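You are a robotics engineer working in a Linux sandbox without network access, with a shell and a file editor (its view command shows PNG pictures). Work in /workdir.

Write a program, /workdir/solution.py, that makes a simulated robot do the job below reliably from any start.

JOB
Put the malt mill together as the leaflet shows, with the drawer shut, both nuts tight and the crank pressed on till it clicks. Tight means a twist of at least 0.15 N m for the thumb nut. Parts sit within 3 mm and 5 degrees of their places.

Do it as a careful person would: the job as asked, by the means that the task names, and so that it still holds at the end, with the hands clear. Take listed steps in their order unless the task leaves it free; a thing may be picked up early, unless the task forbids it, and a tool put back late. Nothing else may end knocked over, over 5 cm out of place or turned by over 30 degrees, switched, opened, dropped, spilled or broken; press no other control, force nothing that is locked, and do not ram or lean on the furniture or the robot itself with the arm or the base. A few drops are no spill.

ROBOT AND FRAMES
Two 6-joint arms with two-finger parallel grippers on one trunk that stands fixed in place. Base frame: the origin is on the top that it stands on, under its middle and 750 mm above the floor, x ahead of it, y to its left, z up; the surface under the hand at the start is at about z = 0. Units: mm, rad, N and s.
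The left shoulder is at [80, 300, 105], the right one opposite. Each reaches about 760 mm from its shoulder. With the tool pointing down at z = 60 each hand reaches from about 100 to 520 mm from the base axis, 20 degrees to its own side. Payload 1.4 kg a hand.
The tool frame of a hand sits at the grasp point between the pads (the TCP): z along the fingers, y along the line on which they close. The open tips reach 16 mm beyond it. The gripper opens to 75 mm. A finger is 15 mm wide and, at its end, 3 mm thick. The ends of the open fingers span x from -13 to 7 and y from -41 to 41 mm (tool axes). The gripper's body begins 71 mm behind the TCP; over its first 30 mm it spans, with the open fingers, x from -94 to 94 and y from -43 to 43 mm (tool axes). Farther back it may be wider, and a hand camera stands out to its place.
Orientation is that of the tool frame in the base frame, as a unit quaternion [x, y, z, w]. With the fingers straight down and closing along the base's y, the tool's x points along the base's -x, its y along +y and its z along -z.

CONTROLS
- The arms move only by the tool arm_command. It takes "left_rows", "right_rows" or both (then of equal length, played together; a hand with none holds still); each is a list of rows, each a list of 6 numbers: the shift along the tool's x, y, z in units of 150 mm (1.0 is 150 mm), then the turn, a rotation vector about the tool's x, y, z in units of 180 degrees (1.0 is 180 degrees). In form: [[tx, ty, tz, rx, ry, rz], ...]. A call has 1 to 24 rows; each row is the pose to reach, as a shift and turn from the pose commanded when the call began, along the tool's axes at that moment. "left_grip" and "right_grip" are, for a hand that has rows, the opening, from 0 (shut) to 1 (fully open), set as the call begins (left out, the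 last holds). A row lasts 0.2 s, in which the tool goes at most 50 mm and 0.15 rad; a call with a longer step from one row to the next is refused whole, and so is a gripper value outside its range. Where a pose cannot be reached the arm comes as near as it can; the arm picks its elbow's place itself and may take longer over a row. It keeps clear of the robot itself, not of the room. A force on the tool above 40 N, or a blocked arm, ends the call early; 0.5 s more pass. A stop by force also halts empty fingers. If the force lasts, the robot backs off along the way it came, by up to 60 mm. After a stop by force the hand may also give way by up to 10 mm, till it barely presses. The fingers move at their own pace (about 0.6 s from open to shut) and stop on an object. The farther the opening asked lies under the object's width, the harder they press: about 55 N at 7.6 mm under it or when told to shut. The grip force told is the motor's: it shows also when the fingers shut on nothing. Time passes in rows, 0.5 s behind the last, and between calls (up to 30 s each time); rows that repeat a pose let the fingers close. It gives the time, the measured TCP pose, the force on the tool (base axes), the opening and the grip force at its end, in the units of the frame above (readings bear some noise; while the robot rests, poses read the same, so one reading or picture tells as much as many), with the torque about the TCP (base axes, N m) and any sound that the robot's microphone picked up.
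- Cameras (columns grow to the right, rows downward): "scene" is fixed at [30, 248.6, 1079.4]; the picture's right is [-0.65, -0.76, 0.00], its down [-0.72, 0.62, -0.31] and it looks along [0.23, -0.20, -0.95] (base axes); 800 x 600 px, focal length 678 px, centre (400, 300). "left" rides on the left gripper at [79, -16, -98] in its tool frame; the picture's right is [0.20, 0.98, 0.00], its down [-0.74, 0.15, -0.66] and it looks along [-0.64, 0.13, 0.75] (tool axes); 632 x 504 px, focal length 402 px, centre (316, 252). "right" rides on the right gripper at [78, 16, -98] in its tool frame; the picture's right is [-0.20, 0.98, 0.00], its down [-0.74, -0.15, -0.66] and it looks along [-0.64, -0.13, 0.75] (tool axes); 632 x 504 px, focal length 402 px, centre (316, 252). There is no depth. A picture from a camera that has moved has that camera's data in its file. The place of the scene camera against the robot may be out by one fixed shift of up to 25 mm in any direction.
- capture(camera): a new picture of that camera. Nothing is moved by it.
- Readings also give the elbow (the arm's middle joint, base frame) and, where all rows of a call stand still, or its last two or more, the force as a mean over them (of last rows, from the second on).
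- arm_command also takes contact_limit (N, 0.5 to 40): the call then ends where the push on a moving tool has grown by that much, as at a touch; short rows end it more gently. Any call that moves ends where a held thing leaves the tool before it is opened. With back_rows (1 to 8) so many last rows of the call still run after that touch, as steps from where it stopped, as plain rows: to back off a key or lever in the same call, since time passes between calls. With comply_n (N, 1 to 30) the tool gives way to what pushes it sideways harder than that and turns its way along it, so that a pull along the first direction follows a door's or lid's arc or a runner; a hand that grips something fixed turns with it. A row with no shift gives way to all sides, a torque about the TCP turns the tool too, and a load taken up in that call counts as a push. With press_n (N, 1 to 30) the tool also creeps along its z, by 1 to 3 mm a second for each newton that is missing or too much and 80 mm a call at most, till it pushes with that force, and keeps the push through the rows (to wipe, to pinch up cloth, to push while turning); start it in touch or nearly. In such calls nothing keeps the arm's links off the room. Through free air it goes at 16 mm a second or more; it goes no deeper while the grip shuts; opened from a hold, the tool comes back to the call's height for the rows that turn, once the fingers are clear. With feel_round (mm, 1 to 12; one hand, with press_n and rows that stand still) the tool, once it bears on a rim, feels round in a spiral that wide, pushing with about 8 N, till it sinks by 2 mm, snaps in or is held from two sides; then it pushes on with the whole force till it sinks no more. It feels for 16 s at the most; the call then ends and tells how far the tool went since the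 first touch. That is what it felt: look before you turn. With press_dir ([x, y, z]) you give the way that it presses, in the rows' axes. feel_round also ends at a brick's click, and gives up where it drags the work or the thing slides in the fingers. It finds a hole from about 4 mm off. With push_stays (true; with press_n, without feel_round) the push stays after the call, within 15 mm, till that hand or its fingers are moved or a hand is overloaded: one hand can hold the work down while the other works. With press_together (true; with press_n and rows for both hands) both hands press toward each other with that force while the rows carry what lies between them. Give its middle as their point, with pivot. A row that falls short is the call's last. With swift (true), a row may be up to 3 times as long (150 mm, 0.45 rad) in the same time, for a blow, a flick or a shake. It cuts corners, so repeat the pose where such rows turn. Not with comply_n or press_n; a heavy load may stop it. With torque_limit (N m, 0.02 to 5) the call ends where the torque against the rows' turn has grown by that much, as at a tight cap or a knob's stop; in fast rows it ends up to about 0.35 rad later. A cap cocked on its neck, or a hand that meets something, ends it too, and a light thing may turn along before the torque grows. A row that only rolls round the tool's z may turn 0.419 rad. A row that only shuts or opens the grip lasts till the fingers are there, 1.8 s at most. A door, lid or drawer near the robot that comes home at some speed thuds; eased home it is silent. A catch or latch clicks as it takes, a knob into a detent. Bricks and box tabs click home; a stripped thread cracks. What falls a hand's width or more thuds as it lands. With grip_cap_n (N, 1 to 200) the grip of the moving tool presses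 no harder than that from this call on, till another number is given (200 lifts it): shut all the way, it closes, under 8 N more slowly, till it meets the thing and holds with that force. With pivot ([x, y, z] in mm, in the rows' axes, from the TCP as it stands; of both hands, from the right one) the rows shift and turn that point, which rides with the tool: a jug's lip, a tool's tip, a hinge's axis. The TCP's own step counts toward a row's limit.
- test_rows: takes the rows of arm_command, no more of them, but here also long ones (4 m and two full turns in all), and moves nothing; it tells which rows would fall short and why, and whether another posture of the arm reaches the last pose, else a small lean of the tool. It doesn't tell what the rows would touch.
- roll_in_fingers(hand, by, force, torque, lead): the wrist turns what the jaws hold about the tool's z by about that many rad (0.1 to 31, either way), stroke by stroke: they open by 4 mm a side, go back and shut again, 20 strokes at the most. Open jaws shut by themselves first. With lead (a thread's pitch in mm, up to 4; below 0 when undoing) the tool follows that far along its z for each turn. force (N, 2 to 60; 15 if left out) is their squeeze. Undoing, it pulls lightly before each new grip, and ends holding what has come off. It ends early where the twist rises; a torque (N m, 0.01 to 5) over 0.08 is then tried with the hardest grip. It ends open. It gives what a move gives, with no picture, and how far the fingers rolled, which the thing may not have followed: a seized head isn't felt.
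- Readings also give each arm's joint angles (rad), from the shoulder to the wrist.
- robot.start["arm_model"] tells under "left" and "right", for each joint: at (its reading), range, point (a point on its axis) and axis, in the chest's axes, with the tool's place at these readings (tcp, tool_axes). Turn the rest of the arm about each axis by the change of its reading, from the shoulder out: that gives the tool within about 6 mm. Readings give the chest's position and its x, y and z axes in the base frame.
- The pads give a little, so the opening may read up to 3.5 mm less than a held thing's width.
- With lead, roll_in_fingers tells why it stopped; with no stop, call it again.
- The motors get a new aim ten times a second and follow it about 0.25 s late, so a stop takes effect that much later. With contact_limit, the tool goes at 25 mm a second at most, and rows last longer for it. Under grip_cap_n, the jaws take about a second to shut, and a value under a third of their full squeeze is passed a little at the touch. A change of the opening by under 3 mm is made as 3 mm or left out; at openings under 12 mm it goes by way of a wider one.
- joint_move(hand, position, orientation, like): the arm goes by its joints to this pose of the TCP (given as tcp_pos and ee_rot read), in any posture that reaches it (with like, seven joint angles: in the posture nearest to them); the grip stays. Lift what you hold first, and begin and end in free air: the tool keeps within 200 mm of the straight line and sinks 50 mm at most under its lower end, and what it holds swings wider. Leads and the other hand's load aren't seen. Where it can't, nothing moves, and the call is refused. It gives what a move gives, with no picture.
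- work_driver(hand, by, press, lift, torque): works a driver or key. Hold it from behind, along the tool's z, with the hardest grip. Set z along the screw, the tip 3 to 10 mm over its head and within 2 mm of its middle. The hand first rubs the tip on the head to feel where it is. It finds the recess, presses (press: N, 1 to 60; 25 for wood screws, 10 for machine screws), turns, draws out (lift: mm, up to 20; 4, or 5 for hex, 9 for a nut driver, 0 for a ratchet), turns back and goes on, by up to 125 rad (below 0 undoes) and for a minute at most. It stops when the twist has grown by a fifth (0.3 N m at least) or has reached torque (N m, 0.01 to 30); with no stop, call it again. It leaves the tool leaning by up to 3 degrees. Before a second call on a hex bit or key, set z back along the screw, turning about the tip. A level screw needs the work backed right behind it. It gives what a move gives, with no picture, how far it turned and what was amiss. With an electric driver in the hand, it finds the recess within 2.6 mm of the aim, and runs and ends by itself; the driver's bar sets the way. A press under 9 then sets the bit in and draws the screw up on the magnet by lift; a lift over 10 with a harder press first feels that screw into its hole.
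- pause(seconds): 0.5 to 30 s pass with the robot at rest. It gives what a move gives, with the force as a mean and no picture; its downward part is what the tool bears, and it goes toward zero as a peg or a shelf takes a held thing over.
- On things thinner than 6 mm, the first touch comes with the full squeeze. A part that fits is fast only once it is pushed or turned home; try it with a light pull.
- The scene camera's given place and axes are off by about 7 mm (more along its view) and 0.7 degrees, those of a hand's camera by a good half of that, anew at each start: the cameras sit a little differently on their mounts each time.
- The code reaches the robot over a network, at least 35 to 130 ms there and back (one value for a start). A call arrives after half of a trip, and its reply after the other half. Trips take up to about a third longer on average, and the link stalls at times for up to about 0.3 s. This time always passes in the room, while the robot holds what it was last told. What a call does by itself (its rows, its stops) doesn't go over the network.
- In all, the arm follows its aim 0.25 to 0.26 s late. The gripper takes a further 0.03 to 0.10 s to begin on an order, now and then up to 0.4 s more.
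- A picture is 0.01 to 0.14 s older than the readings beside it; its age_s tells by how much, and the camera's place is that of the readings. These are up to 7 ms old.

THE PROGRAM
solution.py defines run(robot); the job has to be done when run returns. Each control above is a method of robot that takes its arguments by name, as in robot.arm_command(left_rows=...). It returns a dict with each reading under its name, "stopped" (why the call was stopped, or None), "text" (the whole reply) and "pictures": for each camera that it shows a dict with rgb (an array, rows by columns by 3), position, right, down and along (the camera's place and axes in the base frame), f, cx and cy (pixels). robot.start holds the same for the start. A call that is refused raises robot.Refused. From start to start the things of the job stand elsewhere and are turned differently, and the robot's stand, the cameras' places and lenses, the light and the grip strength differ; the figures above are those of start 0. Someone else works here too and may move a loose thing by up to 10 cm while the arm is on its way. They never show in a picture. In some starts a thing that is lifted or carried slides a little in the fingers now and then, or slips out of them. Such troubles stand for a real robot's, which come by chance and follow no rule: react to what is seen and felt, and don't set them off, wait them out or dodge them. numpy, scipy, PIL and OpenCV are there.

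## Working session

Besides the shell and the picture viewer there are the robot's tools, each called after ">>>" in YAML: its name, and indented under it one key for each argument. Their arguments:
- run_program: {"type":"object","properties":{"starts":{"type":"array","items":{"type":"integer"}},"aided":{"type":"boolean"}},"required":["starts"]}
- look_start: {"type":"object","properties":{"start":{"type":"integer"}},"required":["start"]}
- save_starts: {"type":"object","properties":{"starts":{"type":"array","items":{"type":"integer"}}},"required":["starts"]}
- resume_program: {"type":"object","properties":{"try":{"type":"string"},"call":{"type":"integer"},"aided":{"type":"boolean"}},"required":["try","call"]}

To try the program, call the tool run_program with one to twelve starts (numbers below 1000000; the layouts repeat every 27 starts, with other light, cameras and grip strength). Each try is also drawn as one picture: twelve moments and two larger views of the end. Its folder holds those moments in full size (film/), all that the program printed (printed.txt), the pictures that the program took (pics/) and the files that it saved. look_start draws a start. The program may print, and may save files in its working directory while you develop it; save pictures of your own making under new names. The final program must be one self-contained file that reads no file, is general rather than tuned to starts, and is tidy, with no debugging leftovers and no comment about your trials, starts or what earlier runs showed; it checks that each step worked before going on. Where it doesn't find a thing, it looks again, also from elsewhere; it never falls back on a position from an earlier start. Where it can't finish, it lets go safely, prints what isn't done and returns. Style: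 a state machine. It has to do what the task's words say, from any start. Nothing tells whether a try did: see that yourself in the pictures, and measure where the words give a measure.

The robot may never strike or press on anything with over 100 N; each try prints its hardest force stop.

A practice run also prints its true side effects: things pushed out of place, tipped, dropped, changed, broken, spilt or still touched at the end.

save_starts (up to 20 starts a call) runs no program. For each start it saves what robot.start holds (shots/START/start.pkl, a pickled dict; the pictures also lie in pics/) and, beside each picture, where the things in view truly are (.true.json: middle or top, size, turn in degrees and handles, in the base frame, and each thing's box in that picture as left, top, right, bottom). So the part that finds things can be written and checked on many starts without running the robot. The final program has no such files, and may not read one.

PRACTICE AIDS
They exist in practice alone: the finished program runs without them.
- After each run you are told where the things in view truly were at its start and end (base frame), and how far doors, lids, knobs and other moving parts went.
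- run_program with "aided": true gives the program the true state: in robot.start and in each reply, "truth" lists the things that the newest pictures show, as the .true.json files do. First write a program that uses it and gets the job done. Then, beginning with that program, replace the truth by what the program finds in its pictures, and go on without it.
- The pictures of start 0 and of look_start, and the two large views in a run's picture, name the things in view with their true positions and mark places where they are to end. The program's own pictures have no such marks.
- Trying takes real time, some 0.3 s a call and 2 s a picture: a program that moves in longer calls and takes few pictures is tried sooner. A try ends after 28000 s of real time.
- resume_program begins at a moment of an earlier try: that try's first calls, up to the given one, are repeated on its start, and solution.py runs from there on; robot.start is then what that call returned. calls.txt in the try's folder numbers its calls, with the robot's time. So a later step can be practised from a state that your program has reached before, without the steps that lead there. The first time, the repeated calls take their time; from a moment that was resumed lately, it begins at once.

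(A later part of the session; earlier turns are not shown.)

```bash
cd /workdir; cat src/10_geometry.py src/70_grasps.py
```

```text
"""Put the malt mill together as its leaflet shows.

The hand cameras find the parts by matching solid models to their pictures.  One Kalman filter
holds the poses of all things together with the errors of the arms and cameras, so every picture
also calibrates the robot.  A state machine (at the end of the file) takes the leaflet's steps in
their order and checks each one before it goes on.  Units: mm, rad, N.
"""
import collections
import contextlib
import functools
import itertools

import cv2
import numpy as np
from scipy.sparse import coo_matrix
from scipy.sparse.csgraph import dijkstra
from scipy.spatial import ConvexHull, cKDTree
from scipy.spatial.transform import Rotation

PI = np.pi
DEG = PI / 180
X, Y, Z = np.eye(3)
RANDOM = np.random.default_rng(0)


class Setback(Exception):
    """A step did not work out; it may be tried again."""


# ------------------------------------------------------------------------------------- geometry
# Poses are 4 x 4 matrices, small changes of pose are (shift, rotation vector) in the pose's own
# axes.  Most functions also take stacks of them.

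def pose(shift=(0, 0, 0), turn=(0, 0, 0)):
    shift, turn = np.broadcast_arrays(np.asarray(shift, float), np.asarray(turn, float))
    T = np.zeros(shift.shape[:-1] + (4, 4))
    T[..., :3, :3] = Rotation.from_rotvec(turn.reshape(-1, 3).copy()).as_matrix().reshape(T[..., :3, :3].shape)
    T[..., :3, 3], T[..., 3, 3] = shift, 1
    return T


def about(axis, angle):
    return pose(turn=np.multiply.outer(angle, axis))


def from_axes(x, y, z, origin=(0, 0, 0)):
    columns = np.stack(np.broadcast_arrays(x, y, z, origin), -1).astype(float)
    return np.concatenate([columns, np.broadcast_to([0, 0, 0, 1], columns.shape[:-2] + (1, 4))], -2)


def exp(change):
    return pose(change[..., :3], change[..., 3:])


def log(T):
    turn = Rotation.from_matrix(T[..., :3, :3].reshape(-1, 3, 3)).as_rotvec()
    return np.concatenate([T[..., :3, 3], turn.reshape(T.shape[:-2] + (3,))], -1)


def inv(T):
    out = np.zeros_like(T)
    out[..., :3, :3] = np.swapaxes(T[..., :3, :3], -1, -2)
    out[..., :3, 3:] = -out[..., :3, :3] @ T[..., :3, 3:]
    out[..., 3, 3] = 1
    return out


def apply(T, points):
    if np.ndim(points) == 1:
        return T[..., :3, :3] @ points + T[..., :3, 3]
    return points @ np.swapaxes(T[..., :3, :3], -1, -2) + T[..., None, :3, 3]


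def adjoint(T):
    """Carries a small change of pose from T's axes into those that T is given in."""
    R = T[:3, :3]
    return np.block([[R, np.cross(T[:3, 3], R.T).T], [np.zeros((3, 3)), R]])


def norm(v):
    return np.linalg.norm(v, axis=-1)


def unit(v):
    return v / np.maximum(norm(v), 1e-9)[..., None]


def gap(A, B):
    """The distance and the angle between two poses."""
    change = log(inv(A) @ B)
    return norm(change[..., :3]), norm(change[..., 3:])


def between(A, B, shares):
    return A @ exp(np.multiply.outer(shares, log(inv(A) @ B)))


def levelled(T, axis=Z):
    """T, tipped the shortest way till its own `axis` points up."""
    up = T[:3, :3] @ axis
    tip = unit(np.cross(up, Z)) * np.arccos(np.clip(up[2], -1, 1))
    return pose(T[:3, 3], tip) @ pose(-T[:3, 3]) @ T


def spread(shift, turn):
    """A covariance of pose from standard deviations, each one number or one for every axis."""
    return np.diag(np.r_[np.ones(3) * shift, np.ones(3) * turn] ** 2)


# ----------------------------------------------------------------------------------- kinematics

SIDES = {"left": 1, "right": -1}
JOINT_LOW = np.array([-2.583, -1.536, 0.035, -1.536, 0.035, -2.059])
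JOINT_HIGH = np.array([3.019, 2.059, 3.054, 1.536, 3.107, 2.059])
JOINT_ZERO = np.array([0, 0, 0, 0, PI / 2, 0])
LINK_ENDS = np.array([(60, 300, 105), (20, 0, 0), (0, 0, 264), (-60, 0, 245), (0, 0, 74), (0, 0, 0)])
LINK_WEIGHTS = [(1, (0, 0, 132), 13.7), (2, (-50, 0, 125), 9.8), (3, (-10, 0, 50), 4.4),
                (4, (0, 0, 10), 3.9), (5, (10, 0, 70), 6.9)]
JOINT_STIFFNESS = np.array([320, 380, 340, 20, 13, 10])
WRIST_TO_TOOL = pose((44, 0, 166.3))


def joint_axes(side):
    return np.array([-side * Z, Y, Y, Y, -side * X, -side * Z])


def links(side, q):
    """The poses of an ideal arm's six links and, last, of its tool."""
    steps = pose(LINK_ENDS * (1, side, 1), (q - JOINT_ZERO)[..., None] * joint_axes(side))
    chain = list(itertools.accumulate(np.moveaxis(steps, -3, 0), np.matmul))
    return chain + [chain[-1] @ WRIST_TO_TOOL]


def joints_for(side, T):
    """The joint angles that put an ideal arm's tool at T; nan where it is too far."""
    wrist = (T @ inv(WRIST_TO_TOOL))[..., :3, 3] - LINK_ENDS[0] * (1, side, 1)
    yaw = np.arctan2(wrist[..., 1], wrist[..., 0])
    M = about(Z, -yaw) @ T
    pitch = (np.arctan2(M[..., 0, 2], M[..., 2, 2]) + 1) % (2 * PI) - 1
    out = norm(wrist[..., :2]) - LINK_ENDS[1, 0] - LINK_ENDS[4, 2] * np.sin(pitch)
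    up = wrist[..., 2] - LINK_ENDS[4, 2] * np.cos(pitch)
    upper, fore = norm(LINK_ENDS[2]), norm(LINK_ENDS[3])
    with np.errstate(invalid="ignore"):
        bend = np.arccos((out ** 2 + up ** 2 - upper ** 2 - fore ** 2) / (2 * upper * fore))
    shoulder = np.arctan2(out, up) - np.arctan2(fore * np.sin(bend), upper + fore * np.cos(bend))
    elbow = bend + np.arctan2(-LINK_ENDS[3, 0], LINK_ENDS[3, 2])
    return np.stack([-side * yaw, shoulder, elbow, pitch - shoulder - elbow,
                     PI / 2 + side * np.arcsin(np.clip(M[..., 1, 2], -1, 1)),
                     -side * np.arctan2(M[..., 1, 0], M[..., 1, 1])], -1)


def joint_room(q):
    """How far the tightest joint is from its end."""
    return np.nan_to_num(np.minimum(q - JOINT_LOW, JOINT_HIGH - q).min(-1), nan=-1)


def sprung(side, q, force, torque):
    """How far the soft joints must be aimed beyond q for the TCP to push with this force and torque (N m)."""
    chain = links(side, q)
    return np.stack([T[..., :3, :3] @ axis * (np.cross((chain[-1] - T)[..., :3, 3], force) / 1000 + torque)
                     for T, axis in zip(chain, joint_axes(side))], -2).sum(-1) / JOINT_STIFFNESS


def gravity_torques(side, q):
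    """What the arm's own weight puts on each joint, in N m."""
    chain, torques = links(side, q), np.zeros(np.shape(q))
    weight = moment = 0
    for k, middle, newtons in reversed(LINK_WEIGHTS):
        weight, moment = weight + newtons, moment + newtons * apply(chain[k], np.array(middle))
        lever, axis = moment - weight * chain[k][..., :3, 3], chain[k][..., :3, :3] @ joint_axes(side)[k]
        torques[..., k] = (axis[..., 1] * lever[..., 0] - axis[..., 0] * lever[..., 1]) / 1000
    return torques


# --------------------------------------------------------------------------------------- grasps

def back(distance):
    """A step backward along the tool's fingers."""
    return pose(np.multiply.outer(distance, -Z))


class Pinch:
    """One way to take a shape: at any of the points, closing along any of the axes on `width` mm.

    The fingers open by `spare` mm a side to come and by 2 mm a side to go.
    """

    def __init__(self, shape, points, axes, width, force, cost=0.0, spare=8, depths=(3, 8)):
        self.shape, self.points, self.axes, self.depths = shape, points, axes, depths
        self.width, self.force, self.cost = width, force, cost
        self.wide, self.loose, self.shut = width + 2 * spare, max(width + 4, 12), width - 2

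    def tools(self):
        """The tool's poses in the shape's axes at which only the pads touch it."""
        tools = []
        for point, axis, sign in itertools.product(self.points, self.axes, (1, -1)):
            first = unit(np.cross(axis, Y if abs(axis[2]) > 0.9 else Z))
            turned = from_axes(np.cross(sign * axis, first), sign * axis, first, point) @ about(Y, np.arange(0, 360, 7.5) * DEG)
            tools += [turned @ back(depth) for depth in self.depths]
        tools = np.concatenate(tools)
        for opening, distance, need in ((self.width + 1.5, 0, 0.2), (self.loose, 12, 1), (self.wide, 0, 2), (self.wide, 25, 2)):
            for side in SIDES.values():
                balls = hand_balls(side, round(opening))
                centres = apply(tools @ back(distance), balls[:, :3])
                tools = tools[least_gap(centres + 1000 * Z, balls[:, 3], [(self.shape, pose(1000 * Z))]) > need]
        return tools


class Poke:
    """One way to push a shape: with the tips of the shut fingers on the point, along `way`."""
    wide = loose = shut = 0
    STAND_OFF = 6

    def __init__(self, shape, point, way):
        fingers = SIGHTS[SIGHTS @ way > 0.2]
        first = unit(np.cross(fingers, (1, 2, 3)))
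        tools = (from_axes(first, np.cross(fingers, first), fingers, point)[:, None] @ about(Z, np.arange(12) * PI / 6)).reshape(-1, 4, 4)
        tips = apply(tools, hand_balls(1, 0)[:12, :3]) - point - 16 * tools[:, None, :3, 2]
        first_tip = tips[np.arange(len(tips)), (tips @ way).argmax(1)]
        tools = pose(-0.5 * first_tip - (0.5 * first_tip @ way + self.STAND_OFF)[:, None] * way) @ tools @ back(16)
        balls = hand_balls(1, 0)
        room = least_gap(apply(tools, balls[:, :3]) + 1000 * Z, balls[:, 3], [(shape, pose(1000 * Z))])
        self.tools = tools[room > self.STAND_OFF - 0.5]
        self.cost = 2 * (1 - self.tools[:, :3, 2] @ way)


POKES = {DRAWER: [Poke(DRAWER, np.array([0, -81.3, 27.1]), Y)], FRAME: [Poke(FRAME, np.array([-64, -12, 104]), X)],
         CAP: [Poke(CAP, np.array([0, y, 12.1]), -Z) for y in (-12, 12)]}
PINCHES = {
    FRAME: [Pinch(FRAME, [(x, y, 68) for x in range(-24, 25, 6) for y in (-45.5, 45.5)], [Y], 30, 200, spare=6, depths=[7])],
    DRAWER: [Pinch(DRAWER, [(x, -54.2, 44) for x in (-15, 0, 15)], [Y], 7.9, 200, depths=[3]),
             Pinch(DRAWER, [(x, y, 41) for x in (-67.7, 67.7) for y in (-35, -20)], [X], 4.8, 200, 0.3, depths=[3])],
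    **{shape: [Pinch(shape, [(x, 0, 0)], apply(about(X, np.arange(-2, 3) * PI / 12), Y), 31.8, 200, abs(x) / 30, spare=6, depths=(7, 11))
               for x in (-14, 0, 14)]
       for shape in (SHORT_ROLLER, DRIVE_ROLLER)},
    CAP: [Pinch(CAP, [(0, y, 6) for y in (-12, 12)], [X], 22, 200, depths=(8, 11, 13)),
          Pinch(CAP, [(0, y, 6) for y in (-30, 30)], [X], 22, 200, 0.5, depths=(8, 11, 13)),
          Pinch(CAP, [(0, y, 6) for y in (-34, 34)], [Z], 12.1, 200, 1.0, spare=6, depths=(6, 10)),
          Pinch(CAP, [(0, 0, -11)], [Y], 43, 200, 1.0, spare=6, depths=(9, 12))],
    NUT: [Pinch(NUT, [(0, 0, 2.4)], apply(about(Z, np.arange(12) * PI / 12), X), 21, 200, depths=(8, 11))],
    CRANK: [Pinch(CRANK, [(16.3, 0, -24)], [X], 6.6, 200, spare=5, depths=(7, 10)),
            Pinch(CRANK, [(16.3, 0, -40)], [X], 6.6, 200, 0.5, spare=5, depths=(7, 10)),
            Pinch(CRANK, [(42, 0, -73.2)], [Z], 22, 200, 1.5)],
    HOPPER: [Pinch(HOPPER, [(x, y, 134) for x in (-58.3, 58.3) for y in (-15, 0, 15)], [X], 3.3, 200, depths=[7]),
             Pinch(HOPPER, [(x, y, 134) for x in (-15, 0, 15) for y in (-58.3, 58.3)], [Y], 3.3, 200, depths=[7])],
    LID: [Pinch(LID, [(0, 0, 25.3)], apply(about(Z, np.arange(12) * PI / 12), X), 22.8, 200, depths=(5, 9))],
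}


class Seat:
    """Where a thing is to go: any of the `poses` on `base` (None for the table), at their costs.

    It comes in straight from the shift `way`, and may be let go short of home by any of `shorts` mm.
    `detours` are further poses, in its own axes at home, through which the hand must be able to take it.
    """

    def __init__(self, base, poses, way, shorts=(0,), costs=0, detours=()):
        self.base, self.poses, self.shorts = base, np.reshape(poses, (-1, 4, 4)), np.array(shorts, float)
        self.length, self.out = norm(np.array(way, float)), unit(np.array(way, float))
        self.costs, self.detours = np.broadcast_to(costs, len(self.poses)), np.reshape(detours, (-1, 4, 4))

    @property
    def way_in(self):
        return -(self.base.pose[:3, :3] @ self.out if self.base else self.out)

    def along(self, homes, distances):
        """The thing's poses on the table when it is that far from home."""
        poses = pose(np.multiply.outer(distances, self.out)) @ homes
        return self.base.pose @ poses if self.base else poses


Move = collections.namedtuple("Move", "cost hand pinch grasp home short")
NO_MOVE = Move(np.inf, *[None] * 5)
APPROACH, LIFT, RETREAT = 50, 35, 30
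REGRASP_COST = 3


def cheapest(moves):
    return min(moves, key=lambda move: move.cost, default=NO_MOVE)


def strain(hand, tools):
    """A cost for each row of tool poses, from their lean and the joints' room, and the postures."""
    q = hand.model.solve(tools)
    room = joint_room(q).min(-1)
    lean = np.arccos(np.clip(-tools[..., 0, 2, 2], -1, 1))
    reach = np.maximum(norm(tools[..., 0, :2, 3] - LINK_ENDS[0, :2] * (1, hand.side)) - 350, 0)
    return np.where(room > JOINT_SPARE, 0.6 * lean ** 2 + reach / 300 + 0.06 / np.maximum(room, JOINT_SPARE), np.inf), q


def crowding(hand, q, opening, ignore, need):
    """A cost for each row of postures, from how near the hand comes to other things."""
    room = hand.clearance(q.reshape(-1, 6), opening, [*ignore, hand.other]).reshape(q.shape[:-1]).min(-1)
    return np.where(room > need, 2 / np.clip(room, 0.8, 8), np.inf)


def approach_path(tools):
    return np.stack([tools, tools @ back(15), tools @ back(APPROACH), pose(LIFT * Z) @ tools], -3)


def pick_costs(hand, thing, pinch, tools, need=1.2):
    """What it costs to take the thing with the tool at each of these poses."""
    costs, q = strain(hand, approach_path(tools))
    for postures, opening in ((q[:, :3], pinch.wide), (q[:, :1], pinch.shut)):
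        rows = np.isfinite(costs)
        if rows.any():
            costs[rows] += crowding(hand, postures[rows], opening, [thing], need) / 2
    return costs


def placings(hand, thing, pinch, grasps, costs, seat, slack=0.0, need=0.8):
    """For each grasp, which costs `costs` to begin with, the cheapest Move that ends at the seat.

    Moves that would cost `slack` more than the best one are passed over.
    """
    homes, shorts = (a.ravel() for a in np.meshgrid(np.arange(len(seat.poses)), seat.shorts))
    distances = shorts[:, None] + np.outer(seat.length - shorts, [0, 0.25, 0.6, 1])
    path = np.concatenate([seat.along(seat.poses[homes, None], distances), seat.along(seat.poses[homes, None], 0) @ seat.detours], 1)
    fixed = seat.costs[homes] + 4 * (shorts - shorts.min()) / seat.length
    if seat.base:
        points = apply(path, thing.shape.skin[::3]).reshape(len(path), -1, 3)
        fixed[least_gap(points, np.zeros(points.shape[1]), hand.world.obstacles([thing, hand.world.frame])) < 0] = np.inf
    tools = path @ grasps[:, None, None]
    more, q = strain(hand, np.concatenate([tools, tools[:, :, :1] @ back(RETREAT)], 2))
    least = costs[:, None] + more + fixed
    order = np.argsort(least, axis=None)[:min(np.isfinite(least).sum(), 2400)]
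    total = np.full(least.shape, np.inf)
    for k in range(0, len(order), 80):
        g, t = np.unravel_index(order[k:k + 80], least.shape)
        if least[g[0], t[0]] + 0.5 > total.min() + slack:
            break
        total[g, t] = least[g, t] + (crowding(hand, q[g, t], pinch.loose, [thing], need) + crowding(hand, q[g, t, :1], pinch.shut, [thing], need)) / 2
    return [Move(row[t], hand, pinch, grasp, seat.poses[homes[t]], shorts[t]) for row, t, grasp in zip(total, total.argmin(1), grasps)]


def plan(hands, thing, seat, ways=PINCHES):
    """The cheapest way to take the thing to the seat in one grasp; its cost is inf if there is none."""
    best = NO_MOVE
    for pinch, hand in itertools.product(ways[thing.shape], hands):
        costs = pick_costs(hand, thing, pinch, thing.pose @ pinch.tools) + pinch.cost
        rows = costs < best.cost - 0.5
        if rows.any():
            best = cheapest([best, *placings(hand, thing, pinch, pinch.tools[rows], costs[rows], seat)])
    return best


def plan_held(hand, seat):
    """The cheapest way to the seat for what the hand holds."""
    return placings(hand, hand.load, hand.pinch, inv(hand.load.local)[None], np.zeros(1), seat, need=-0.7)[0]


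def stopovers(hands, thing, rests, seat):
    """A seat of poses at which to put the thing down, each costed by the rest of the way from there, in one or two more grasps.

    `rests` has a row of poses for each side that the thing can lie on.
    """
    taking, placing = [], []
    for pinch, hand in itertools.product(PINCHES[thing.shape], hands):
        balls = hand_balls(hand.side, round(pinch.wide))
        costs = np.full((*rests.shape[:2], len(pinch.tools)), np.inf)
        for poses, table in zip(rests, costs):
            lying = pose(-apply(poses[0], thing.shape.corners)[:, 2].min() * Z) @ poses[0]
            room = least_gap(apply(lying @ pinch.tools, balls[:, :3]), balls[:, 3], [])
            table[:, room > 1.5] = strain(hand, approach_path(poses[:, None] @ pinch.tools[room > 1.5]))[0] + 2 / np.minimum(room[room > 1.5], 8)
        rows = np.isfinite(costs).any((0, 1))
        if rows.any():
            taking.append(costs[..., rows].reshape(-1, rows.sum()) + pinch.cost)
            placing += [move.cost for move in placings(hand, thing, pinch, pinch.tools[rows], np.zeros(rows.sum()), seat, slack=2)]
    taking = np.hstack(taking)
    direct = (taking + placing).min(1)
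    onward = np.minimum(direct, (taking + (taking + direct[:, None]).min(0)).min(1) + REGRASP_COST)
    return Seat(None, rests, 25 * Z, costs=np.minimum(onward, 50) + REGRASP_COST)
```

```bash
cd /workdir; cat src/80_skills.py
```

```text
# --------------------------------------------------------------------------------------- skills

SWEEP = 80 * DEG              # the first stroke on a nut
FRAME_FRICTION = 14
PITCH, NUT_TORQUE = 1.0, 0.25
DRAWER_ENTRY = [(4, -6, 4, 1), (4, 7, 4, 1), (-4, 7, -1, 1), (-5, 9, -2.5, 0.5), (-5, 13, -3, 0), (-4, 20, -2, 0), (1.4, 30, 1, 0)]


def drawer_at_mouth(side_gap, depth, top_gap, skew):
    """The drawer's pose on the frame, given by how an upper back corner stands in the mouth and how far that corner leads."""
    return pose((71.5 - side_gap, depth - 60, 60.4 - top_gap), skew * np.array([-12, 0, 8]) * DEG) @ pose((-70.1, -54.3, -51.1))


class Worker(World):
    """The world, and the skills that change it."""

    def survey(self):
        for hand in self.hands:
            self.rise(hand)
        for hand in self.hands:
            self.park(hand)
        views = []
        for hand in self.hands:
            own = self.tour(hand, TABLE_SPOTS[TABLE_SPOTS[:, 1] * hand.side > -130], 11)
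            self.park(hand)
            self.learn_mount(own[::2])
            views += own
        for view in views:
            view.place()
            view.overlook([])
        if not self.first_sight(views):
            raise Setback("the frame is not found")
        self.calibrate(views, [self.frame], ((0.6, 0.45), (0.45, 0.4), (0.3, 0.4), (0.25, 0.35)))
        self.face_frame(views)
        self.find(self.leaflet, views, (520, -250), (720, 250))
        large = [self.drawer, self.lid, self.hopper]
        for thing in large:
            self.find(thing, views)
        for board, side in zip(self.boards, (-1, 1)):
            self.find(board, views, (200, 275 * side - 175), (450, 275 * side + 175))
        self.calibrate(views, large + self.boards, ((0.3, 0.35), (0.15, 0.3)))
        self.find_rollers(views)
        for thing in (self.crank, *self.caps, *self.nuts):
            self.find(thing, views)
        self.explored = True

    def neighbours(self, thing, point):
        """The other things that come near the point."""
        return [other for other in self.things if other.known and not other.rides_on(thing) and other is not self.leaflet
                and other.shape.heights(apply(inv(other.pose), point)[None]).min() < 50]

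    def pick(self, move, thing):
        hand, pinch = move.hand, move.pinch
        self.park(hand.other)
        hand.grip(pinch.wide)
        hand.travel(hand.model.solve(thing.pose @ move.grasp @ back(APPROACH)))
        for distance in (15, 0):
            tool = thing.pose @ move.grasp
            if thing not in self.look(hand, *self.neighbours(thing, tool[:3, 3]) * (distance > 0), thing):
                thing.lose()
                raise Setback(f"the {thing.name} is not where it was")
            tool = thing.pose @ move.grasp
            if np.isinf(pick_costs(hand, thing, pinch, tool[None], need=0)[0]):
                hand.line(hand.pose @ back(APPROACH - 15 - 2 * distance))
                raise Setback(f"the {thing.name} has to be taken another way")
            hand.line(tool @ back(distance), 10)
        hand.settle(tool, 0.8, 2)
        hand.grip(0, pinch.force)
        if not max(pinch.width - 4.5, 0.4 * pinch.width) < hand.opening < pinch.width + 2:
            hand.grip(pinch.wide)
            hand.line(hand.pose @ back(APPROACH))
            thing.doubt(NUDGED)
            raise Setback(f"the fingers missed the {thing.name}")
        to_thing = adjoint(inv(inv(hand.pose) @ thing.pose))
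        thing.attach(hand.model, to_thing @ spread((0.4, 1.5, 0.4), np.array([2.5, 1.5, 2.5]) * DEG) @ to_thing.T)
        hand.load, hand.pinch = thing, pinch

    def lift(self, hand, shift):
        top = pose(shift) @ hand.pose
        hand.line(top, 8)
        hand.settle(top, 4, 2)
        self.look(hand, hand.load)

    def guide(self, hand, goal, way, step=4.0, give=np.inf, most=np.inf):
        """Takes the tool along `way` to the pose `goal` in short steps, making up for the lag after each.

        It stops where it trails by `give` mm or pushes with `most` N, and returns how far it is short of the goal.
        """
        hand.spring = np.zeros(6)
        for _ in range(60):
            left = (goal[:3, 3] - hand.pose[:3, 3]) @ way
            if TRACE and (VERBOSE or left < 0.4 or hand.lag @ way > give): print('      left %.1f' % left, 'off', hand.pose[:3, 3] - goal[:3, 3] + left * way, '%.1f' % (gap(goal, hand.pose)[1] / DEG), 'lag', hand.lag, 'F', hand.force.round())
            if left < 0.4 or hand.lag @ way > give or -hand.force @ way > most:
                break
            aim = pose(-way * max(left - step, 0)) @ goal
            if not hand.line(between(pose(way * min(left, step)) @ hand.pose, aim, 0.6)):
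                break
        return (goal[:3, 3] - hand.pose[:3, 3]) @ way

    def hover(self, move, seat):
        """Brings the load to the outer end of the seat's way, and lines it up by what both cameras see."""
        hand, thing = move.hand, move.hand.load
        things = list(dict.fromkeys([self.frame, seat.base, thing]))

        def tool(distance):
            return seat.along(move.home, distance) @ inv(thing.local)

        self.park(hand.other)
        outside = hand.model.solve(tool(seat.length + np.array([15, 10, 5, 0])))
        hand.travel(outside[np.argmax(joint_room(outside) > 0)])
        seen = self.look(hand, *things)
        spot = seat.along(move.home, seat.length)[:3, 3]
        sights = [unit(spot - hand.camera.pose[:3, 3])]
        for _ in range(2):
            seen += self.observe(hand.other, things, spot, [hand.model.solve(tool(move.short))], sights)
            if all(thing in seen for thing in things):
                break
            sights.append(unit(spot - hand.other.camera.pose[:3, 3]))
        if self.frame not in seen:
            self.frame.lose()
            raise Setback("the frame is not where it was")
        hand.line(tool(seat.length), 5)
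        self.look(hand, *things)
        hand.settle(tool(seat.length), 1.2)

    def insert(self, move, seat, within=1.5):
        """Feeds the load into the seat; where it catches, it is drawn back a little and aimed anew."""
        hand, thing = move.hand, move.hand.load
        way, aside = seat.way_in, np.zeros(3)
        for attempt in range(8):
            left = self.guide(hand, pose(aside) @ seat.along(move.home, move.short) @ inv(thing.local), way, give=3 + 3 * norm(way[:2]))
            if left < within:
                return
            for eye in (hand.other, hand):
                self.look(eye, *dict.fromkeys([self.frame, seat.base, thing]))
            if TRACE: print('    caught', log(inv(seat.along(move.home, move.short + left)) @ thing.pose) * np.repeat([1, 57.3], 3))
            hand.relax()
            hand.line(pose(-3 * way) @ hand.pose)
            aside = np.cross(way, RANDOM.normal(size=3)) * 0.15 * attempt
            hand.settle(pose(aside) @ seat.along(move.home, move.short + left + 3) @ inv(thing.local), 1.2)
        raise Setback(f"the {thing.name} does not go in")

    def enter_drawer(self, move, seat):
        """Leads the drawer in by an upper back corner, rests that in the mouth's corner and swings the rest in after it."""
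        hand, way = move.hand, seat.way_in
        tools = self.frame.pose @ np.array([drawer_at_mouth(*stage) for stage in DRAWER_ENTRY]) @ inv(self.drawer.local)
        hand.settle(tools[0], 1.2)
        hand.follow(hand.model.solve(tools[1:]), 0.12)
        for _ in range(3):
            left = (seat.along(move.home, move.short)[:3, 3] - self.drawer.pose[:3, 3]) @ way
            if TRACE: print('      left %.1f' % left, log(inv(seat.along(move.home, move.short + left)) @ self.drawer.pose) * np.repeat([1, 57.3], 3), 'F', hand.force.round())
            if left < 4:
                return
            hand.line(pose(min(left, 10) * way) @ hand.pose, 4)
        if left > 14:
            raise Setback("the drawer does not go in")

    def release(self, hand, onto, noise, retreat=RETREAT):
        thing, tool = hand.load, hand.pose
        hand.relax()
        thing.attach(onto, noise)
        hand.load = None
        hand.grip(hand.pinch.loose)
        hand.settle(tool, 1.5, 1)
        hand.line(tool @ back(retreat), 8)

    def rests(self, thing):
        """Poses at which the thing can be put down, on the most open spots: a row for each side that it can lie on."""
        spots = np.array(list(itertools.product(range(140, 461, 10), range(-460, 461, 10), [0.0])))
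        reach = norm((thing.shape.corners - thing.shape.pieces[0].mean(0))[:, :2]).max()
        room = Floor(self.obstacles([thing]), over_boards=True).room(spots) - reach
        for board in self.boards:
            if board.known:
                outside = (np.abs(apply(inv(board.pose), spots))[:, :2] - board.shape.high[:2]).max(1)
                spots[outside < 0, 2] = board.pose[2, 3] + BOARD_TOP
                room[np.abs(outside) < 0.8 * reach + 5] = -np.inf
        worth = np.minimum(room, 45) - 0.05 * np.abs(norm(np.abs(spots[:, :2]) - LINK_ENDS[0, :2]) - 300) - 0.03 * norm(spots - thing.middle)
        chosen = []
        while len(chosen) < 7 and (not chosen or room[worth.argmax()] > 8 and worth.max() > -np.inf):
            chosen.append(spots[worth.argmax()])
            worth[norm(spots - chosen[-1]) < 110] = -np.inf
        lying = np.array([thing.shape.resting(up, np.inf)[0] for up in thing.shape.ups])
        return (pose(chosen)[:, None] @ about(Z, np.arange(24) * PI / 12)).reshape(-1, 4, 4) @ lying[:, None]

    def set_down(self, move, seat):
        hand, thing = move.hand, move.hand.load
        self.park(hand.other)
        hand.travel(hand.model.solve(seat.along(move.home, seat.length) @ inv(thing.local)))
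        self.look(hand, *self.neighbours(thing, move.home[:3, 3]), thing)
        self.guide(hand, seat.along(move.home, -4) @ inv(thing.local), -Z, give=2.5)
        self.release(hand, None, spread(1, 2 * DEG), APPROACH)
        if not self.look(hand, thing):
            thing.lose()

    def touch(self, move, thing):
        """Brings the shut fingertips to stand just before the thing."""
        hand, things = move.hand, dict.fromkeys([self.frame, thing])
        hand.grip(0)
        hand.travel(hand.model.solve(thing.pose @ move.grasp @ back(APPROACH)))
        self.look(hand, *things)
        hand.line(thing.pose @ move.grasp @ back(10), 10)
        self.look(hand, *things)
        hand.settle(thing.pose @ move.grasp, 1.5, 3)

    def push(self, thing, home, out, most):
        """Pushes a thing that is part way in its seat on the frame home with the fingertips, with `most` N at the most."""
        seat = Seat(self.frame, home, out * max((thing.local - home)[:3, 3] @ out, 1))
        move = plan(self.hands, thing, seat, POKES)
        if not move.hand:
            raise Setback(f"no hand can push the {thing.name}")
        hand, way = move.hand, seat.way_in
        self.park(hand.other)
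        self.touch(move, thing)
        left = self.guide(hand, pose((Poke.STAND_OFF + 8) * way) @ seat.along(home, 0) @ move.grasp, way, 6, most=most)
        hand.relax()
        hand.line(pose(-10 * way) @ hand.pose @ back(15), 8)
        thing.put(pose(max(left - 8, 0) * out) @ home, spread(1 + 2 * np.abs(out), DEG), self.frame)

    def back_up(self, hand):
        """Sets the hand's fingertips against the frame's far end, if they can get there.  Returns whether they did."""
        poke = POKES[FRAME][0]
        costs = pick_costs(hand, self.frame, poke, self.frame.pose @ poke.tools) + poke.cost
        for g in np.argsort(costs)[:min(np.isfinite(costs).sum(), 60)]:
            tool = self.frame.pose @ poke.tools[g]
            if hand.clearance(hand.model.solve(tool @ back(np.array([0, APPROACH]))), 0, [self.frame]).min() > 25:
                self.touch(Move(0, hand, poke, poke.tools[g], None, 0), self.frame)
                way = self.frame.pose[:3, 0]
                self.guide(hand, pose((Poke.STAND_OFF + 4) * way) @ self.frame.pose @ poke.tools[g], way, most=6)
                return True
        return False

    def press_on(self, move, seat):
        """Sets the crank on its shaft and presses ever harder till it clicks, the other hand pressing back on the frame."""
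        hand, way, self.sounds = move.hand, seat.way_in, ""
        self.insert(move, seat)
        backed = self.back_up(hand.other)
        start = hand.pose[:3, 3]
        try:
            for _ in range(20):
                push = -hand.force @ way
                if TRACE: print('      press %.1f %.1f' % (push, hand.other.force @ way), hand.pose[:3, 3] - start, hand.force.round())
                if "snap" in self.sounds or "click" in self.sounds:
                    return
                if push > 36 or (hand.pose[:3, 3] - start) @ way > 30:
                    break
                if backed and hand.other.force @ way < push - 9:
                    hand.other.bear(-4 * way, hand.other.pose[:3, 3] + 16 * hand.other.pose[:3, 2])
                hand.bear(3.5 * way, self.crank.pose[:3, 3])
            raise Setback("the crank does not click")
        finally:
            hand.relax(0.5)
            if backed:
                hand.other.relax()
                hand.other.line(pose(12 * way) @ hand.other.pose @ back(RETREAT), 8)
            hand.relax()

    def drag(self, path):
        """Slides the frame by one of its rails along as much of the path as one grasp allows."""
        frame, pinch, best = self.frame, PINCHES[FRAME][0], (0, 0)
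        for hand in self.hands:
            costs = pick_costs(hand, frame, pinch, frame.pose @ pinch.tools)
            tools = path[::3] @ pinch.tools[:, None]
            strains, q = strain(hand, np.stack([tools, tools @ back(APPROACH)], 2))
            gains = np.isfinite(np.cumsum(strains, 1)).sum(1) - costs - 0.2 * np.where(np.isfinite(strains), strains, 0).max(1)
            for g in np.argsort(-gains)[:8]:
                if gains[g] > -np.inf:
                    postures = q[g, :max(np.isfinite(np.cumsum(strains[g])).sum(), 1), 0]
                    count = np.cumprod(hand.clearance(postures, pinch.wide, [frame, hand.other]) > 5).sum()
                    best = max(best, (gains[g] - len(postures) + count + 20, count, Move(0, hand, pinch, pinch.tools[g], None, 0)), key=lambda option: option[0])
        if best[1] < 2:
            raise Setback("no hand can slide the frame")
        _, count, move = best
        hand, start = move.hand, frame.pose
        self.pick(move, frame)
        path = (path if count == len(path[::3]) else path[:3 * count - 2]) @ inv(start) @ frame.pose
        try:
            for k in range(0, len(path) - 1, 7):
                part = path[k:k + 8]
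                shift, turn = (part[-1] - part[0])[:3, 3], log(inv(part[0]) @ part[-1])[5] * Slides.ARM
                force, twist = (FRAME_FRICTION * value / np.hypot(norm(shift), turn) for value in (shift, turn))
                twist = twist * Slides.ARM + np.cross(frame.pose[:3, 3] - hand.pose[:3, 3], force)[2]
                moved = hand.exert(part[1:] @ inv(frame.local), force, twist / 1000 * Z)
                if TRACE: print('      drag', log(inv(part[-1]) @ frame.pose) * np.repeat([1, 57.3], 3), hand.force.round(), hand.torque * 10)
                if not moved or frame.pose[2, 2] < np.cos(7 * DEG) or gap(part[-1], frame.pose)[0] > 25:
                    raise Setback("the frame does not slide as it should")
        finally:
            if hand.load:
                for _ in range(2):
                    hand.exert(hand.pose[None], np.zeros(3))
                hand.spring = np.zeros(6)
                self.release(hand, None, spread(1.5, 1.5 * DEG), APPROACH)
                self.leave(frame)
                self.look(hand, frame)

    def twist(self, hand, axis, angle, pace=1.3):
        """Turns the tool clockwise round the z of the pose `axis`, bearing down a little.  Returns whether the twist grew tight."""
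        shares = np.linspace(0, 1, 13)[1:]
        tools = axis @ pose(np.outer(shares, -Z), np.outer(shares, -angle * Z)) @ inv(axis) @ hand.pose
        return not hand.follow(hand.model.solve(tools), pace, torque_limit=NUT_TORQUE) and "torque" in hand.stopped

    def best_stroke(self, nut, home):
        """The Move that takes a nut, on its way down to `home`, where a long clockwise stroke begins, and that stroke's angle."""
        pinch, step, best = PINCHES[NUT][0], 5 * DEG, (0, NO_MOVE, 0)
        grasps = about(Z, -np.arange(72) * step) @ pinch.tools[np.abs(pinch.tools[:, 0, 1]) > 0.999][:, None]
        tools = home @ pose(np.outer([0, 8], Z)) @ grasps[:, :, None]
        for hand in self.hands:
            costs, q = strain(hand, tools)
            rows = joint_room(q).min(-1) > 0.07
            costs[~rows] = np.inf
            if rows.any():
                costs[rows] += crowding(hand, q[rows, :1], pinch.wide, [nut], 1.5)
                gains = np.arange(40) - 0.3 * np.cumsum(np.stack([np.roll(costs, -k, 1) for k in range(40)], -1), -1)
                gains[np.isinf(strain(hand, tools @ back(RETREAT))[0])] = -np.inf
                g, start, count = np.unravel_index(gains.argmax(), gains.shape)
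                best = max(best, (gains.max(), Move(0, hand, pinch, grasps[g, start], None, 0), count * step), key=lambda option: option[0])
        if best[2] < 45 * DEG:
            raise Setback("no hand can turn the nut")
        return best[1:]

    def screw(self, nut, home):
        """Runs a nut down its stud to `home` on the frame, stroke by stroke, till two strokes running stop at the full twist."""
        move, sweep = self.best_stroke(nut, self.frame.pose @ home)
        hand, width, stops = move.hand, move.pinch.width, 0
        if TRACE: print('   stroke', hand.name, sweep / DEG, lean(move.grasp))

        def axis():
            return self.frame.pose @ pose(max((nut.local - home)[2, 3], 0) * Z) @ home

        self.park(hand.other)
        hand.grip(move.pinch.wide)
        hand.travel(hand.model.solve(axis() @ move.grasp @ back(RETREAT)))
        self.look(hand, self.frame, nut)
        hand.line(axis() @ move.grasp, 8)
        try:
            for count in range(int(11 * 2 * PI / sweep)):
                if count % 4 == 0:
                    self.look(hand, self.frame, nut)
                    if TRACE: print('      nut', count, (nut.local - home)[:3, 3], [t['centre'][2] for t in self.robot.now if 'nut' in t['name']], hand.force.round())
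                hand.settle(axis() @ move.grasp, 2.5, 2)
                hand.grip(0)
                if not width - 4 < hand.opening < width + 2:
                    raise Setback("the fingers missed the nut")
                start = hand.pose
                stops = (stops + 1) * (self.twist(hand, axis(), 30 * DEG, 0.4) if stops else self.twist(hand, axis(), sweep))
                turned = gap(start, hand.pose)[1]
                nut.local = pose(-turned * PITCH / (2 * PI) * Z) @ nut.local
                nut.doubt(spread((0, 0, 0.15), 0))
                if stops == 2:
                    return
                hand.grip(move.pinch.wide - 4)
                hand.follow(hand.model.solve(axis() @ about(Z, np.linspace(-turned, 0, 13)[1:]) @ move.grasp), 1.3)
            raise Setback("the nut does not come tight")
        finally:
            hand.grip(move.pinch.wide)
            hand.follow([hand.raised(hand.model.q, 25)], 0.3)
```

```bash
cd /workdir; cat src/50_motion.py src/75_floor.py
```

```text
# --------------------------------------------------------------------------------------- motion

FAR = 40          # clearances beyond this are not worked out
FREE = 10         # the clearance kept in free air
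JOINT_SPARE = 0.03


class Hand:
    """One arm with its gripper and camera."""

    def __init__(self, world, name):
        self.world, self.name, self.side = world, name, SIDES[name]
        self.model = ArmModel(world.belief, self.side, np.zeros(6))
        self.take_readings(world.robot.start)
        self.told_mount = inv(self.told_pose) @ told_camera(world.robot.start["pictures"][name])
        self.camera = Thing(world.belief, name + " camera", None, self.model, self.told_mount, spread((2.7, 2.7, 5), 0.3 * DEG))
        self.lens = Lens(world.robot.start["pictures"][name])
        self.load, self.pinch, self.spring, self.stopped = None, None, np.zeros(6), None

    @property
    def pose(self):
        return self.model.pose

    @property
    def other(self):
        return next(hand for hand in self.world.hands if hand is not self)

    @property
    def lag(self):
        """How far the TCP trails its aim."""
        return (links(self.side, self.model.q + self.spring)[-1] - links(self.side, self.model.q)[-1])[:3, 3]

    def take_readings(self, reply):
        self.told_pose = links(self.side, np.delete(reply[self.name + "_joint angles"], 2))[-1]
        self.told_pose[:3, 3] = reply[self.name + "_tcp_pos"]
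        self.model.set_joints(joints_for(self.side, self.told_pose))
        self.opening = reply[self.name + "_gripper_width"]
        self.force = np.array(reply.get(self.name + "_mean force", reply[self.name + "_contact_force"]))
        self.torque = np.array(reply[self.name + "_ft_torque"])

    # ---- what is in the way

    def balls(self, q, opening=None):
        """Centres and radii of balls that cover the arm; those far from the fingertips have some to spare."""
        chain = self.model.links(q)
        hand = hand_balls(self.side, round(self.opening if opening is None else opening))
        arm = np.stack([apply(chain[link], np.array(point)) for link, point, _ in ARM_BALLS], -2)
        radii = np.r_[hand[:, 3] + np.clip(-0.06 * hand[:, 2], 0, 5), [radius + 5 for _, _, radius in ARM_BALLS]]
        return np.concatenate([apply(chain[-1], hand[:, :3]), arm], -2), radii

    def clearance(self, q, opening=None, ignore=(), extra=()):
        """The least gap between the arm, at each of the postures q, and anything else."""
        centres, radii = self.balls(q, opening)
        solids = self.world.obstacles(ignore=[*ignore, self.load]) + list(extra)
        room = least_gap(centres, radii, solids)
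        outer, upper = slice(0, -len(ARM_BALLS)), slice(-len(ARM_BALLS), 5 - len(ARM_BALLS))
        big = radii > 8
        room = np.minimum(room, least_gap(centres[:, outer], radii[outer], [(FIXTURES, np.eye(4))]))
        room = np.minimum(room, ball_gap(centres[:, outer][:, big[outer]], radii[outer][big[outer]], centres[:, upper], radii[upper]))
        if self.other not in ignore:
            theirs, their_radii = self.other.balls(self.other.model.q[None])
            mine, those = big | (np.arange(len(radii)) % 7 == 0), (their_radii > 8) | (np.arange(len(their_radii)) % 7 == 0)
            room = np.minimum(room, ball_gap(centres[:, mine], radii[mine], theirs[:, those], their_radii[those]) - 25)
        return room

    def load_clearance(self, q, ignore=()):
        if not self.load:
            return np.full(len(q), FAR)
        points = apply(self.model.tool(q) @ self.load.local, self.load.shape.skin)
        solids = self.world.obstacles(ignore=[*ignore, self.load]) + [(FIXTURES, np.eye(4))]
        theirs, their_radii = self.other.balls(self.other.model.q[None])
        room = ball_gap(points[:, ::9], 0, theirs[:, their_radii > 8], their_radii[their_radii > 8])
        return np.minimum(room, least_gap(points, np.zeros(points.shape[1]), solids))

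    def room(self, q):
        return np.minimum(self.clearance(q), self.load_clearance(q))

    def raised(self, q, height):
        """A posture near q that has the TCP about that much higher."""
        nudges = np.eye(6)[:3] * 0.01
        slope = (links(self.side, q + nudges)[-1] - links(self.side, q)[-1])[:, :3, 3]
        return q + np.linalg.solve(slope @ slope.T + 0.1 * np.eye(3), slope @ Z * height) @ nudges

    def route(self, goal):
        """Postures that lead to `goal` through free air: a straight way if there is one, else two random trees."""
        start = self.model.q
        ends = np.array([start, goal])
        end_room = np.minimum(self.room(ends) - 2.5, FREE)

        def free(a, b):
            steps = np.linspace(a, b, int(np.abs(b - a) @ (45, 45, 35, 25, 20, 12)) + 2)
            need = np.minimum(FREE, (end_room + 40 * norm(steps[:, None] - ends)).min(1))
            return all((self.room(steps[k::3]) >= need[k::3]).all() for k in range(min(3, len(steps))))

        if free(start, goal):
            return [goal]
        trees = [[(start, None)], [(goal, None)]]
        for k in range(500):
            tree, other = trees[k % 2], trees[1 - k % 2]
            if k < 12 or k % 8 < 2:
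                near = tree[-1]
                aim = self.raised(near[0], 30)
            else:
                aim = start + (goal - start) * RANDOM.uniform() + (0, -0.25, -0.1, -0.1, 0, 0) + RANDOM.normal(size=6) * (0.15 + k / 500)
                near = min(tree, key=lambda node: norm(node[0] - aim))
                aim = near[0] + (aim - near[0]) * min(1, RANDOM.uniform(0.1, 0.8) / norm(aim - near[0]))
            aim = np.clip(aim, JOINT_LOW + JOINT_SPARE, JOINT_HIGH - JOINT_SPARE)
            if not free(near[0], aim):
                continue
            tree.append((aim, near))
            meet = min(other, key=lambda node: norm(node[0] - aim))
            if free(aim, meet[0]):
                halves = [[], []]
                for half, node in zip(halves, (tree[-1], meet) if k % 2 == 0 else (meet, tree[-1])):
                    while node:
                        half.append(node[0])
                        node = node[1]
                rest, way = halves[0][::-1] + halves[1], []
                while len(rest) > 1:
                    rest = rest[next((j for j in range(len(rest) - 1, 1, -1) if free(rest[0], rest[j])), 1):]
                    way.append(rest[0])
                return way
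        raise Setback(f"the {self.name} arm finds no free way")

    # ---- moving

    def play(self, postures, springs=None, opening=None, **options):
        """Sends the postures as rows.  Returns whether they ran to their end.

        The soft joints trail their aim by `self.spring`.  Each posture is aimed beyond by as much,
        which makes up for it, or else by its own one of the `springs`.
        """
        aims = postures + (self.spring if springs is None else springs)
        for k in range(0, len(aims), 24):
            rows = log(inv(links(self.side, self.model.q + self.spring)[-1]) @ links(self.side, aims[k:k + 24])[-1])
            options[self.name + "_rows"] = (rows / np.repeat([150, PI], 3)).tolist()
            if opening is not None:
                options[self.name + "_grip"] = float(np.clip(opening / FULL_OPENING, 0, 1))
            try:
                self.stopped = self.world.hear(self.world.robot.arm_command(**options))["stopped"]
            except self.world.robot.Refused as refusal:
                raise Setback(f"a move was refused: {refusal}")
            self.spring = aims[k:k + 24][-1] - self.model.q
            if self.stopped:
                self.spring = self.other.spring = np.zeros(6)
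                return False
        return True

    def follow(self, postures, pace=1.0, **options):
        """Moves through the postures, easing in and out; at pace 1 the tool goes 35 mm a row."""
        dense = np.vstack([np.linspace(a, b, int(norm(b - a) * 100) + 2) for a, b in itertools.pairwise([self.model.q, *postures])])
        tools = links(self.side, dense)[-1]
        far, turn = gap(tools[:-1], tools[1:])
        gone = np.r_[0, np.cumsum(np.maximum(far / 35, turn / 0.11) / pace)]
        rows = int(gone[-1] * 1.15 + 1.7)
        shares = np.arange(1, rows + 1) / rows
        marks = gone[-1] * (shares - 0.14 * np.sin(2 * PI * shares) / (2 * PI))
        return self.play(np.stack([np.interp(marks, gone, column) for column in dense.T], -1), **options)

    def exert(self, tools, force, torque=np.zeros(3)):
        """Moves through the true poses `tools`, after changing the push that it feels to this force and torque."""
        q, now = self.model.solve(tools), self.model.q
        if joint_room(q).min() < -0.03:
            raise Setback(f"the {self.name} arm cannot reach along its line")
        self.spring = sprung(self.side, now, -self.force, -self.torque)
        springs = sprung(self.side, q, force, torque)
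        extra = int(np.abs(springs[0] - self.spring).max() / 0.03)
        return self.play(np.vstack([np.tile(now, (extra, 1)), q]), np.vstack([np.linspace(self.spring, springs[0], extra + 1)[1:], springs]))

    def bear(self, force, point):
        """Adds this force, as if applied at the point, to its push."""
        q, more = self.model.q, sprung(self.side, self.model.q, force, np.cross(point - self.pose[:3, 3], force) / 1000)
        return self.play(np.tile(q, (3, 1)), self.spring + np.outer([0.5, 1, 1], more))

    def relax(self, share=1.0):
        """Takes back this share of the push that it has built up."""
        springs = np.linspace(self.spring, (1 - share) * self.spring, int(np.abs(self.spring).max() / 0.03) + 2)[1:]
        self.play(np.tile(self.model.q, (len(springs), 1)), springs)

    def travel(self, goal):
        """Goes through free air to the posture `goal`."""
        if joint_room(goal) < -0.01:
            raise Setback(f"the {self.name} arm cannot reach where it is to go")
        self.spring = np.zeros(6)
        done = self.follow(self.route(goal), 0.75 if self.load else 1.0)
        if done and np.abs(self.model.q - goal).max() > 3 * DEG:
            done = self.follow([goal], 0.5)
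        if not done or np.abs(self.model.q - goal).max() > 5 * DEG:
            raise Setback(f"the {self.name} arm was held up on its way")

    def line(self, target, speed=15, **options):
        """Takes the tool straight to the true pose `target`, at `speed` mm a row."""
        far, turn = gap(self.pose, target)
        postures = self.model.solve(between(self.pose, target, np.linspace(0, 1, int(far / 5 + turn / 0.03) + 2)[1:]))
        if joint_room(postures).min() < -0.01:
            raise Setback(f"the {self.name} arm cannot reach along its line")
        return self.follow(postures, speed / 35, **options)

    def settle(self, target, within=0.4, tries=4):
        """Corrects for the joints' lag till the tool rests at `target`."""
        for _ in range(tries):
            far, turn = gap(self.pose, target)
            if far + 40 * turn < within or not self.line(target):
                break

    def grip(self, opening, force=200):
        if abs(opening - self.opening) > 1.5:
            self.play(np.tile(self.model.q, (2, 1)), opening=opening, grip_cap_n=force)

    # ---- looking

    def snap(self):
        picture = self.world.robot.capture(camera=self.name)["pictures"][self.name]
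        q = joints_for(self.side, told_camera(picture) @ inv(self.told_mount))
        self.model.set_joints(q)
        return View(self, picture["rgb"], q, self.opening)

    def viewpoints(self, targets, distances, flattest, count):
        """Up to `count` free postures from which the camera looks at one of the targets."""
        n = 25 * count
        down = np.arccos(RANDOM.uniform(np.cos(flattest), 1, n))
        sight = apply(about(Z, RANDOM.uniform(0, 2 * PI, n)) @ about(Y, down), -Z)
        across = unit(np.cross(sight, RANDOM.normal(size=(n, 3))))
        eye = RANDOM.choice(targets, n) - sight * RANDOM.uniform(*distances, (n, 1))
        cameras = from_axes(across, np.cross(sight, across), sight, eye) @ about(X, RANDOM.uniform(-20, -8, n) * DEG)
        q = self.model.solve(cameras @ inv(self.camera.local))
        q = q[joint_room(q) > 0.08][:count]
        return q[self.room(q) > FREE + 8] if len(q) else q

    def shows(self, q, points, solids):
        """For each posture and point, whether the camera would see the point."""
        cameras = self.model.tool(q) @ self.camera.local
        free = self.lens.free_of([(gripper(round(self.opening)), inv(self.camera.local))])
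        shown = self.lens.read(free, self.lens.pixels(apply(inv(cameras), points)))
        for row, eye in zip(shown, cameras[:, :3, 3]):
            for shape, T in solids:
                near = np.nonzero(row & (norm(np.cross(unit(points - eye), apply(T, shape.middle) - eye)) < shape.radius))[0]
                if len(near):
                    row[near] = ~shape.hides(apply(inv(T), eye), apply(inv(T), points[near]))
        return shown


def least_gap(centres, radii, solids):
    """For each row of balls, the least gap to the table and to the solids, given as (shape, pose)."""
    room = np.minimum((centres[..., 2] - radii).min(-1), FAR)
    low, high = centres.min(1) - radii.max(), centres.max(1) + radii.max()
    for shape, T in solids:
        corners = apply(T, shape.corners)
        rows = np.nonzero(((low < corners.max(0) + FAR) & (high > corners.min(0) - FAR)).all(1))[0]
        local = apply(inv(T), centres[rows])
        beyond = np.maximum(shape.low - local, local - shape.high).max(-1) - radii
        row, ball = np.nonzero(beyond < room[rows, None])
        if len(row):
            np.minimum.at(room, rows[row], shape.heights(local[row, ball]).min(1) - radii[ball])
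    return room


def ball_gap(centres, radii, others, other_radii):
    square = (centres ** 2).sum(-1)[..., None] + (others ** 2).sum(-1)[:, None] - 2 * centres @ np.swapaxes(others, 1, 2)
    return (np.sqrt(np.maximum(square, 0)) - np.reshape(radii, (-1, 1)) - other_radii).min((1, 2))


# ---------------------------------------------------------------------------------------- floor

class Floor:
    """A map of how much room there is round each point of the table; `over_boards`, their plates do not count."""
    CORNER, CELL = np.array([-100, -700]), 2

    def __init__(self, solids, over_boards=False):
        free = np.ones((700, 450), np.uint8)
        for shape, T in solids + [(FIXTURES, np.eye(4))]:
            for points, material in zip(shape.pieces, shape.materials):
                if not (over_boards and material == BOARD):
                    cv2.fillConvexPoly(free, cv2.convexHull(self.cells(apply(T, points))), 0)
        self.distances = self.CELL * cv2.distanceTransform(free, cv2.DIST_L2, 5).T

    def cells(self, points):
        return np.rint((points[..., :2] - self.CORNER) / self.CELL).astype(np.int32)

    def room(self, points):
        return self.distances[*np.moveaxis(np.clip(self.cells(points), 0, np.array(self.distances.shape) - 1), -1, 0)]

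    def room_round(self, poses, xs, ys):
        """The room round a rectangle that is given in the axes of each of the poses."""
        grid = np.meshgrid(*(np.linspace(a, b, int((b - a) / 14) + 2) for a, b in (xs, ys)), 0)
        return functools.reduce(np.minimum, (self.room(apply(poses, point)) for point in np.stack(grid, -1).reshape(-1, 3)))


class Slides:
    """The `stands` to which the frame can be slid from `start`, with the room round each and the cost of the way there."""
    STEP, TURNS = 10, 36
    ARM = 100         # the lever at which the frame's foot rubs on the table

    def __init__(self, solids, start):
        xs, ys = (np.arange((low - at) // self.STEP - 1, (high - at) // self.STEP + 3) * self.STEP
                  for at, low, high in zip(start[:2, 3], np.minimum((130, -250), start[:2, 3]), np.maximum((440, 250), start[:2, 3])))
        x, y, turn = np.meshgrid(xs, ys, np.arange(self.TURNS) * 2 * PI / self.TURNS, indexing="ij")
        self.start, self.changes = start, np.stack([x, y, turn], -1).reshape(-1, 3)
        self.stands = self.moved(self.changes)
        self.floor = Floor(solids)
        self.room = np.minimum(self.floor.room_round(self.stands, (-85, 85), (-62, 60)),
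                               Floor(solids, over_boards=True).room_round(self.stands, (-10, 10), (-85, -65)))
        self.first = norm(self.changes).argmin()
        nodes = np.arange(x.size).reshape(x.shape)
        toll = np.where(self.room >= min(6, self.room[self.first]), 1 + (15 / np.maximum(self.room, 2)) ** 2, np.inf)
        toll[nodes[0]] = toll[nodes[:, 0]] = np.inf
        steps = np.array([step for step in itertools.product((-1, 0, 1), repeat=3) if step > (0, 0, 0)])
        a, b = np.tile(nodes.ravel(), len(steps)), np.concatenate([np.roll(nodes, step, (0, 1, 2)).ravel() for step in steps])
        weights = np.repeat(norm(steps * (self.STEP, self.STEP, self.ARM * 2 * PI / self.TURNS)), x.size) * (toll[a] + toll[b]) / 2
        self.graph = coo_matrix((weights, (a, b)), (x.size, x.size)).tocsr()
        self.costs, self.before = dijkstra(self.graph, False, self.first, True)

    def moved(self, changes):
        here = self.start[:3, 3]
        return pose(here + changes * (1, 1, 0), changes * (0, 0, 1)) @ pose(-here) @ self.start

    def costs_from(self, index):
        return dijkstra(self.graph, False, index)

    def nearest(self, stand):
        far, turn = gap(self.stands, stand)
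        return np.argmin(np.where(np.isfinite(self.costs), np.hypot(far, self.ARM * turn), np.inf))

    def path(self, index):
        """The frame's poses on the way to a stand, about 5 mm apart."""
        nodes = [index]
        while nodes[-1] != self.first:
            nodes.append(self.before[nodes[-1]])
        changes = self.changes[nodes[::-1]]
        changes[:, 2] = np.unwrap(changes[:, 2])
        for _ in range(4):
            changes[1:-1] = (changes[:-2] + 2 * changes[1:-1] + changes[2:]) / 4
        gone = np.r_[0, np.cumsum(norm(np.diff(changes, axis=0) * (1, 1, self.ARM)))]
        marks = np.linspace(0, gone[-1], int(gone[-1] / 5) + 2)
        return self.moved(np.stack([np.interp(marks, gone, column) for column in changes.T], -1))
```

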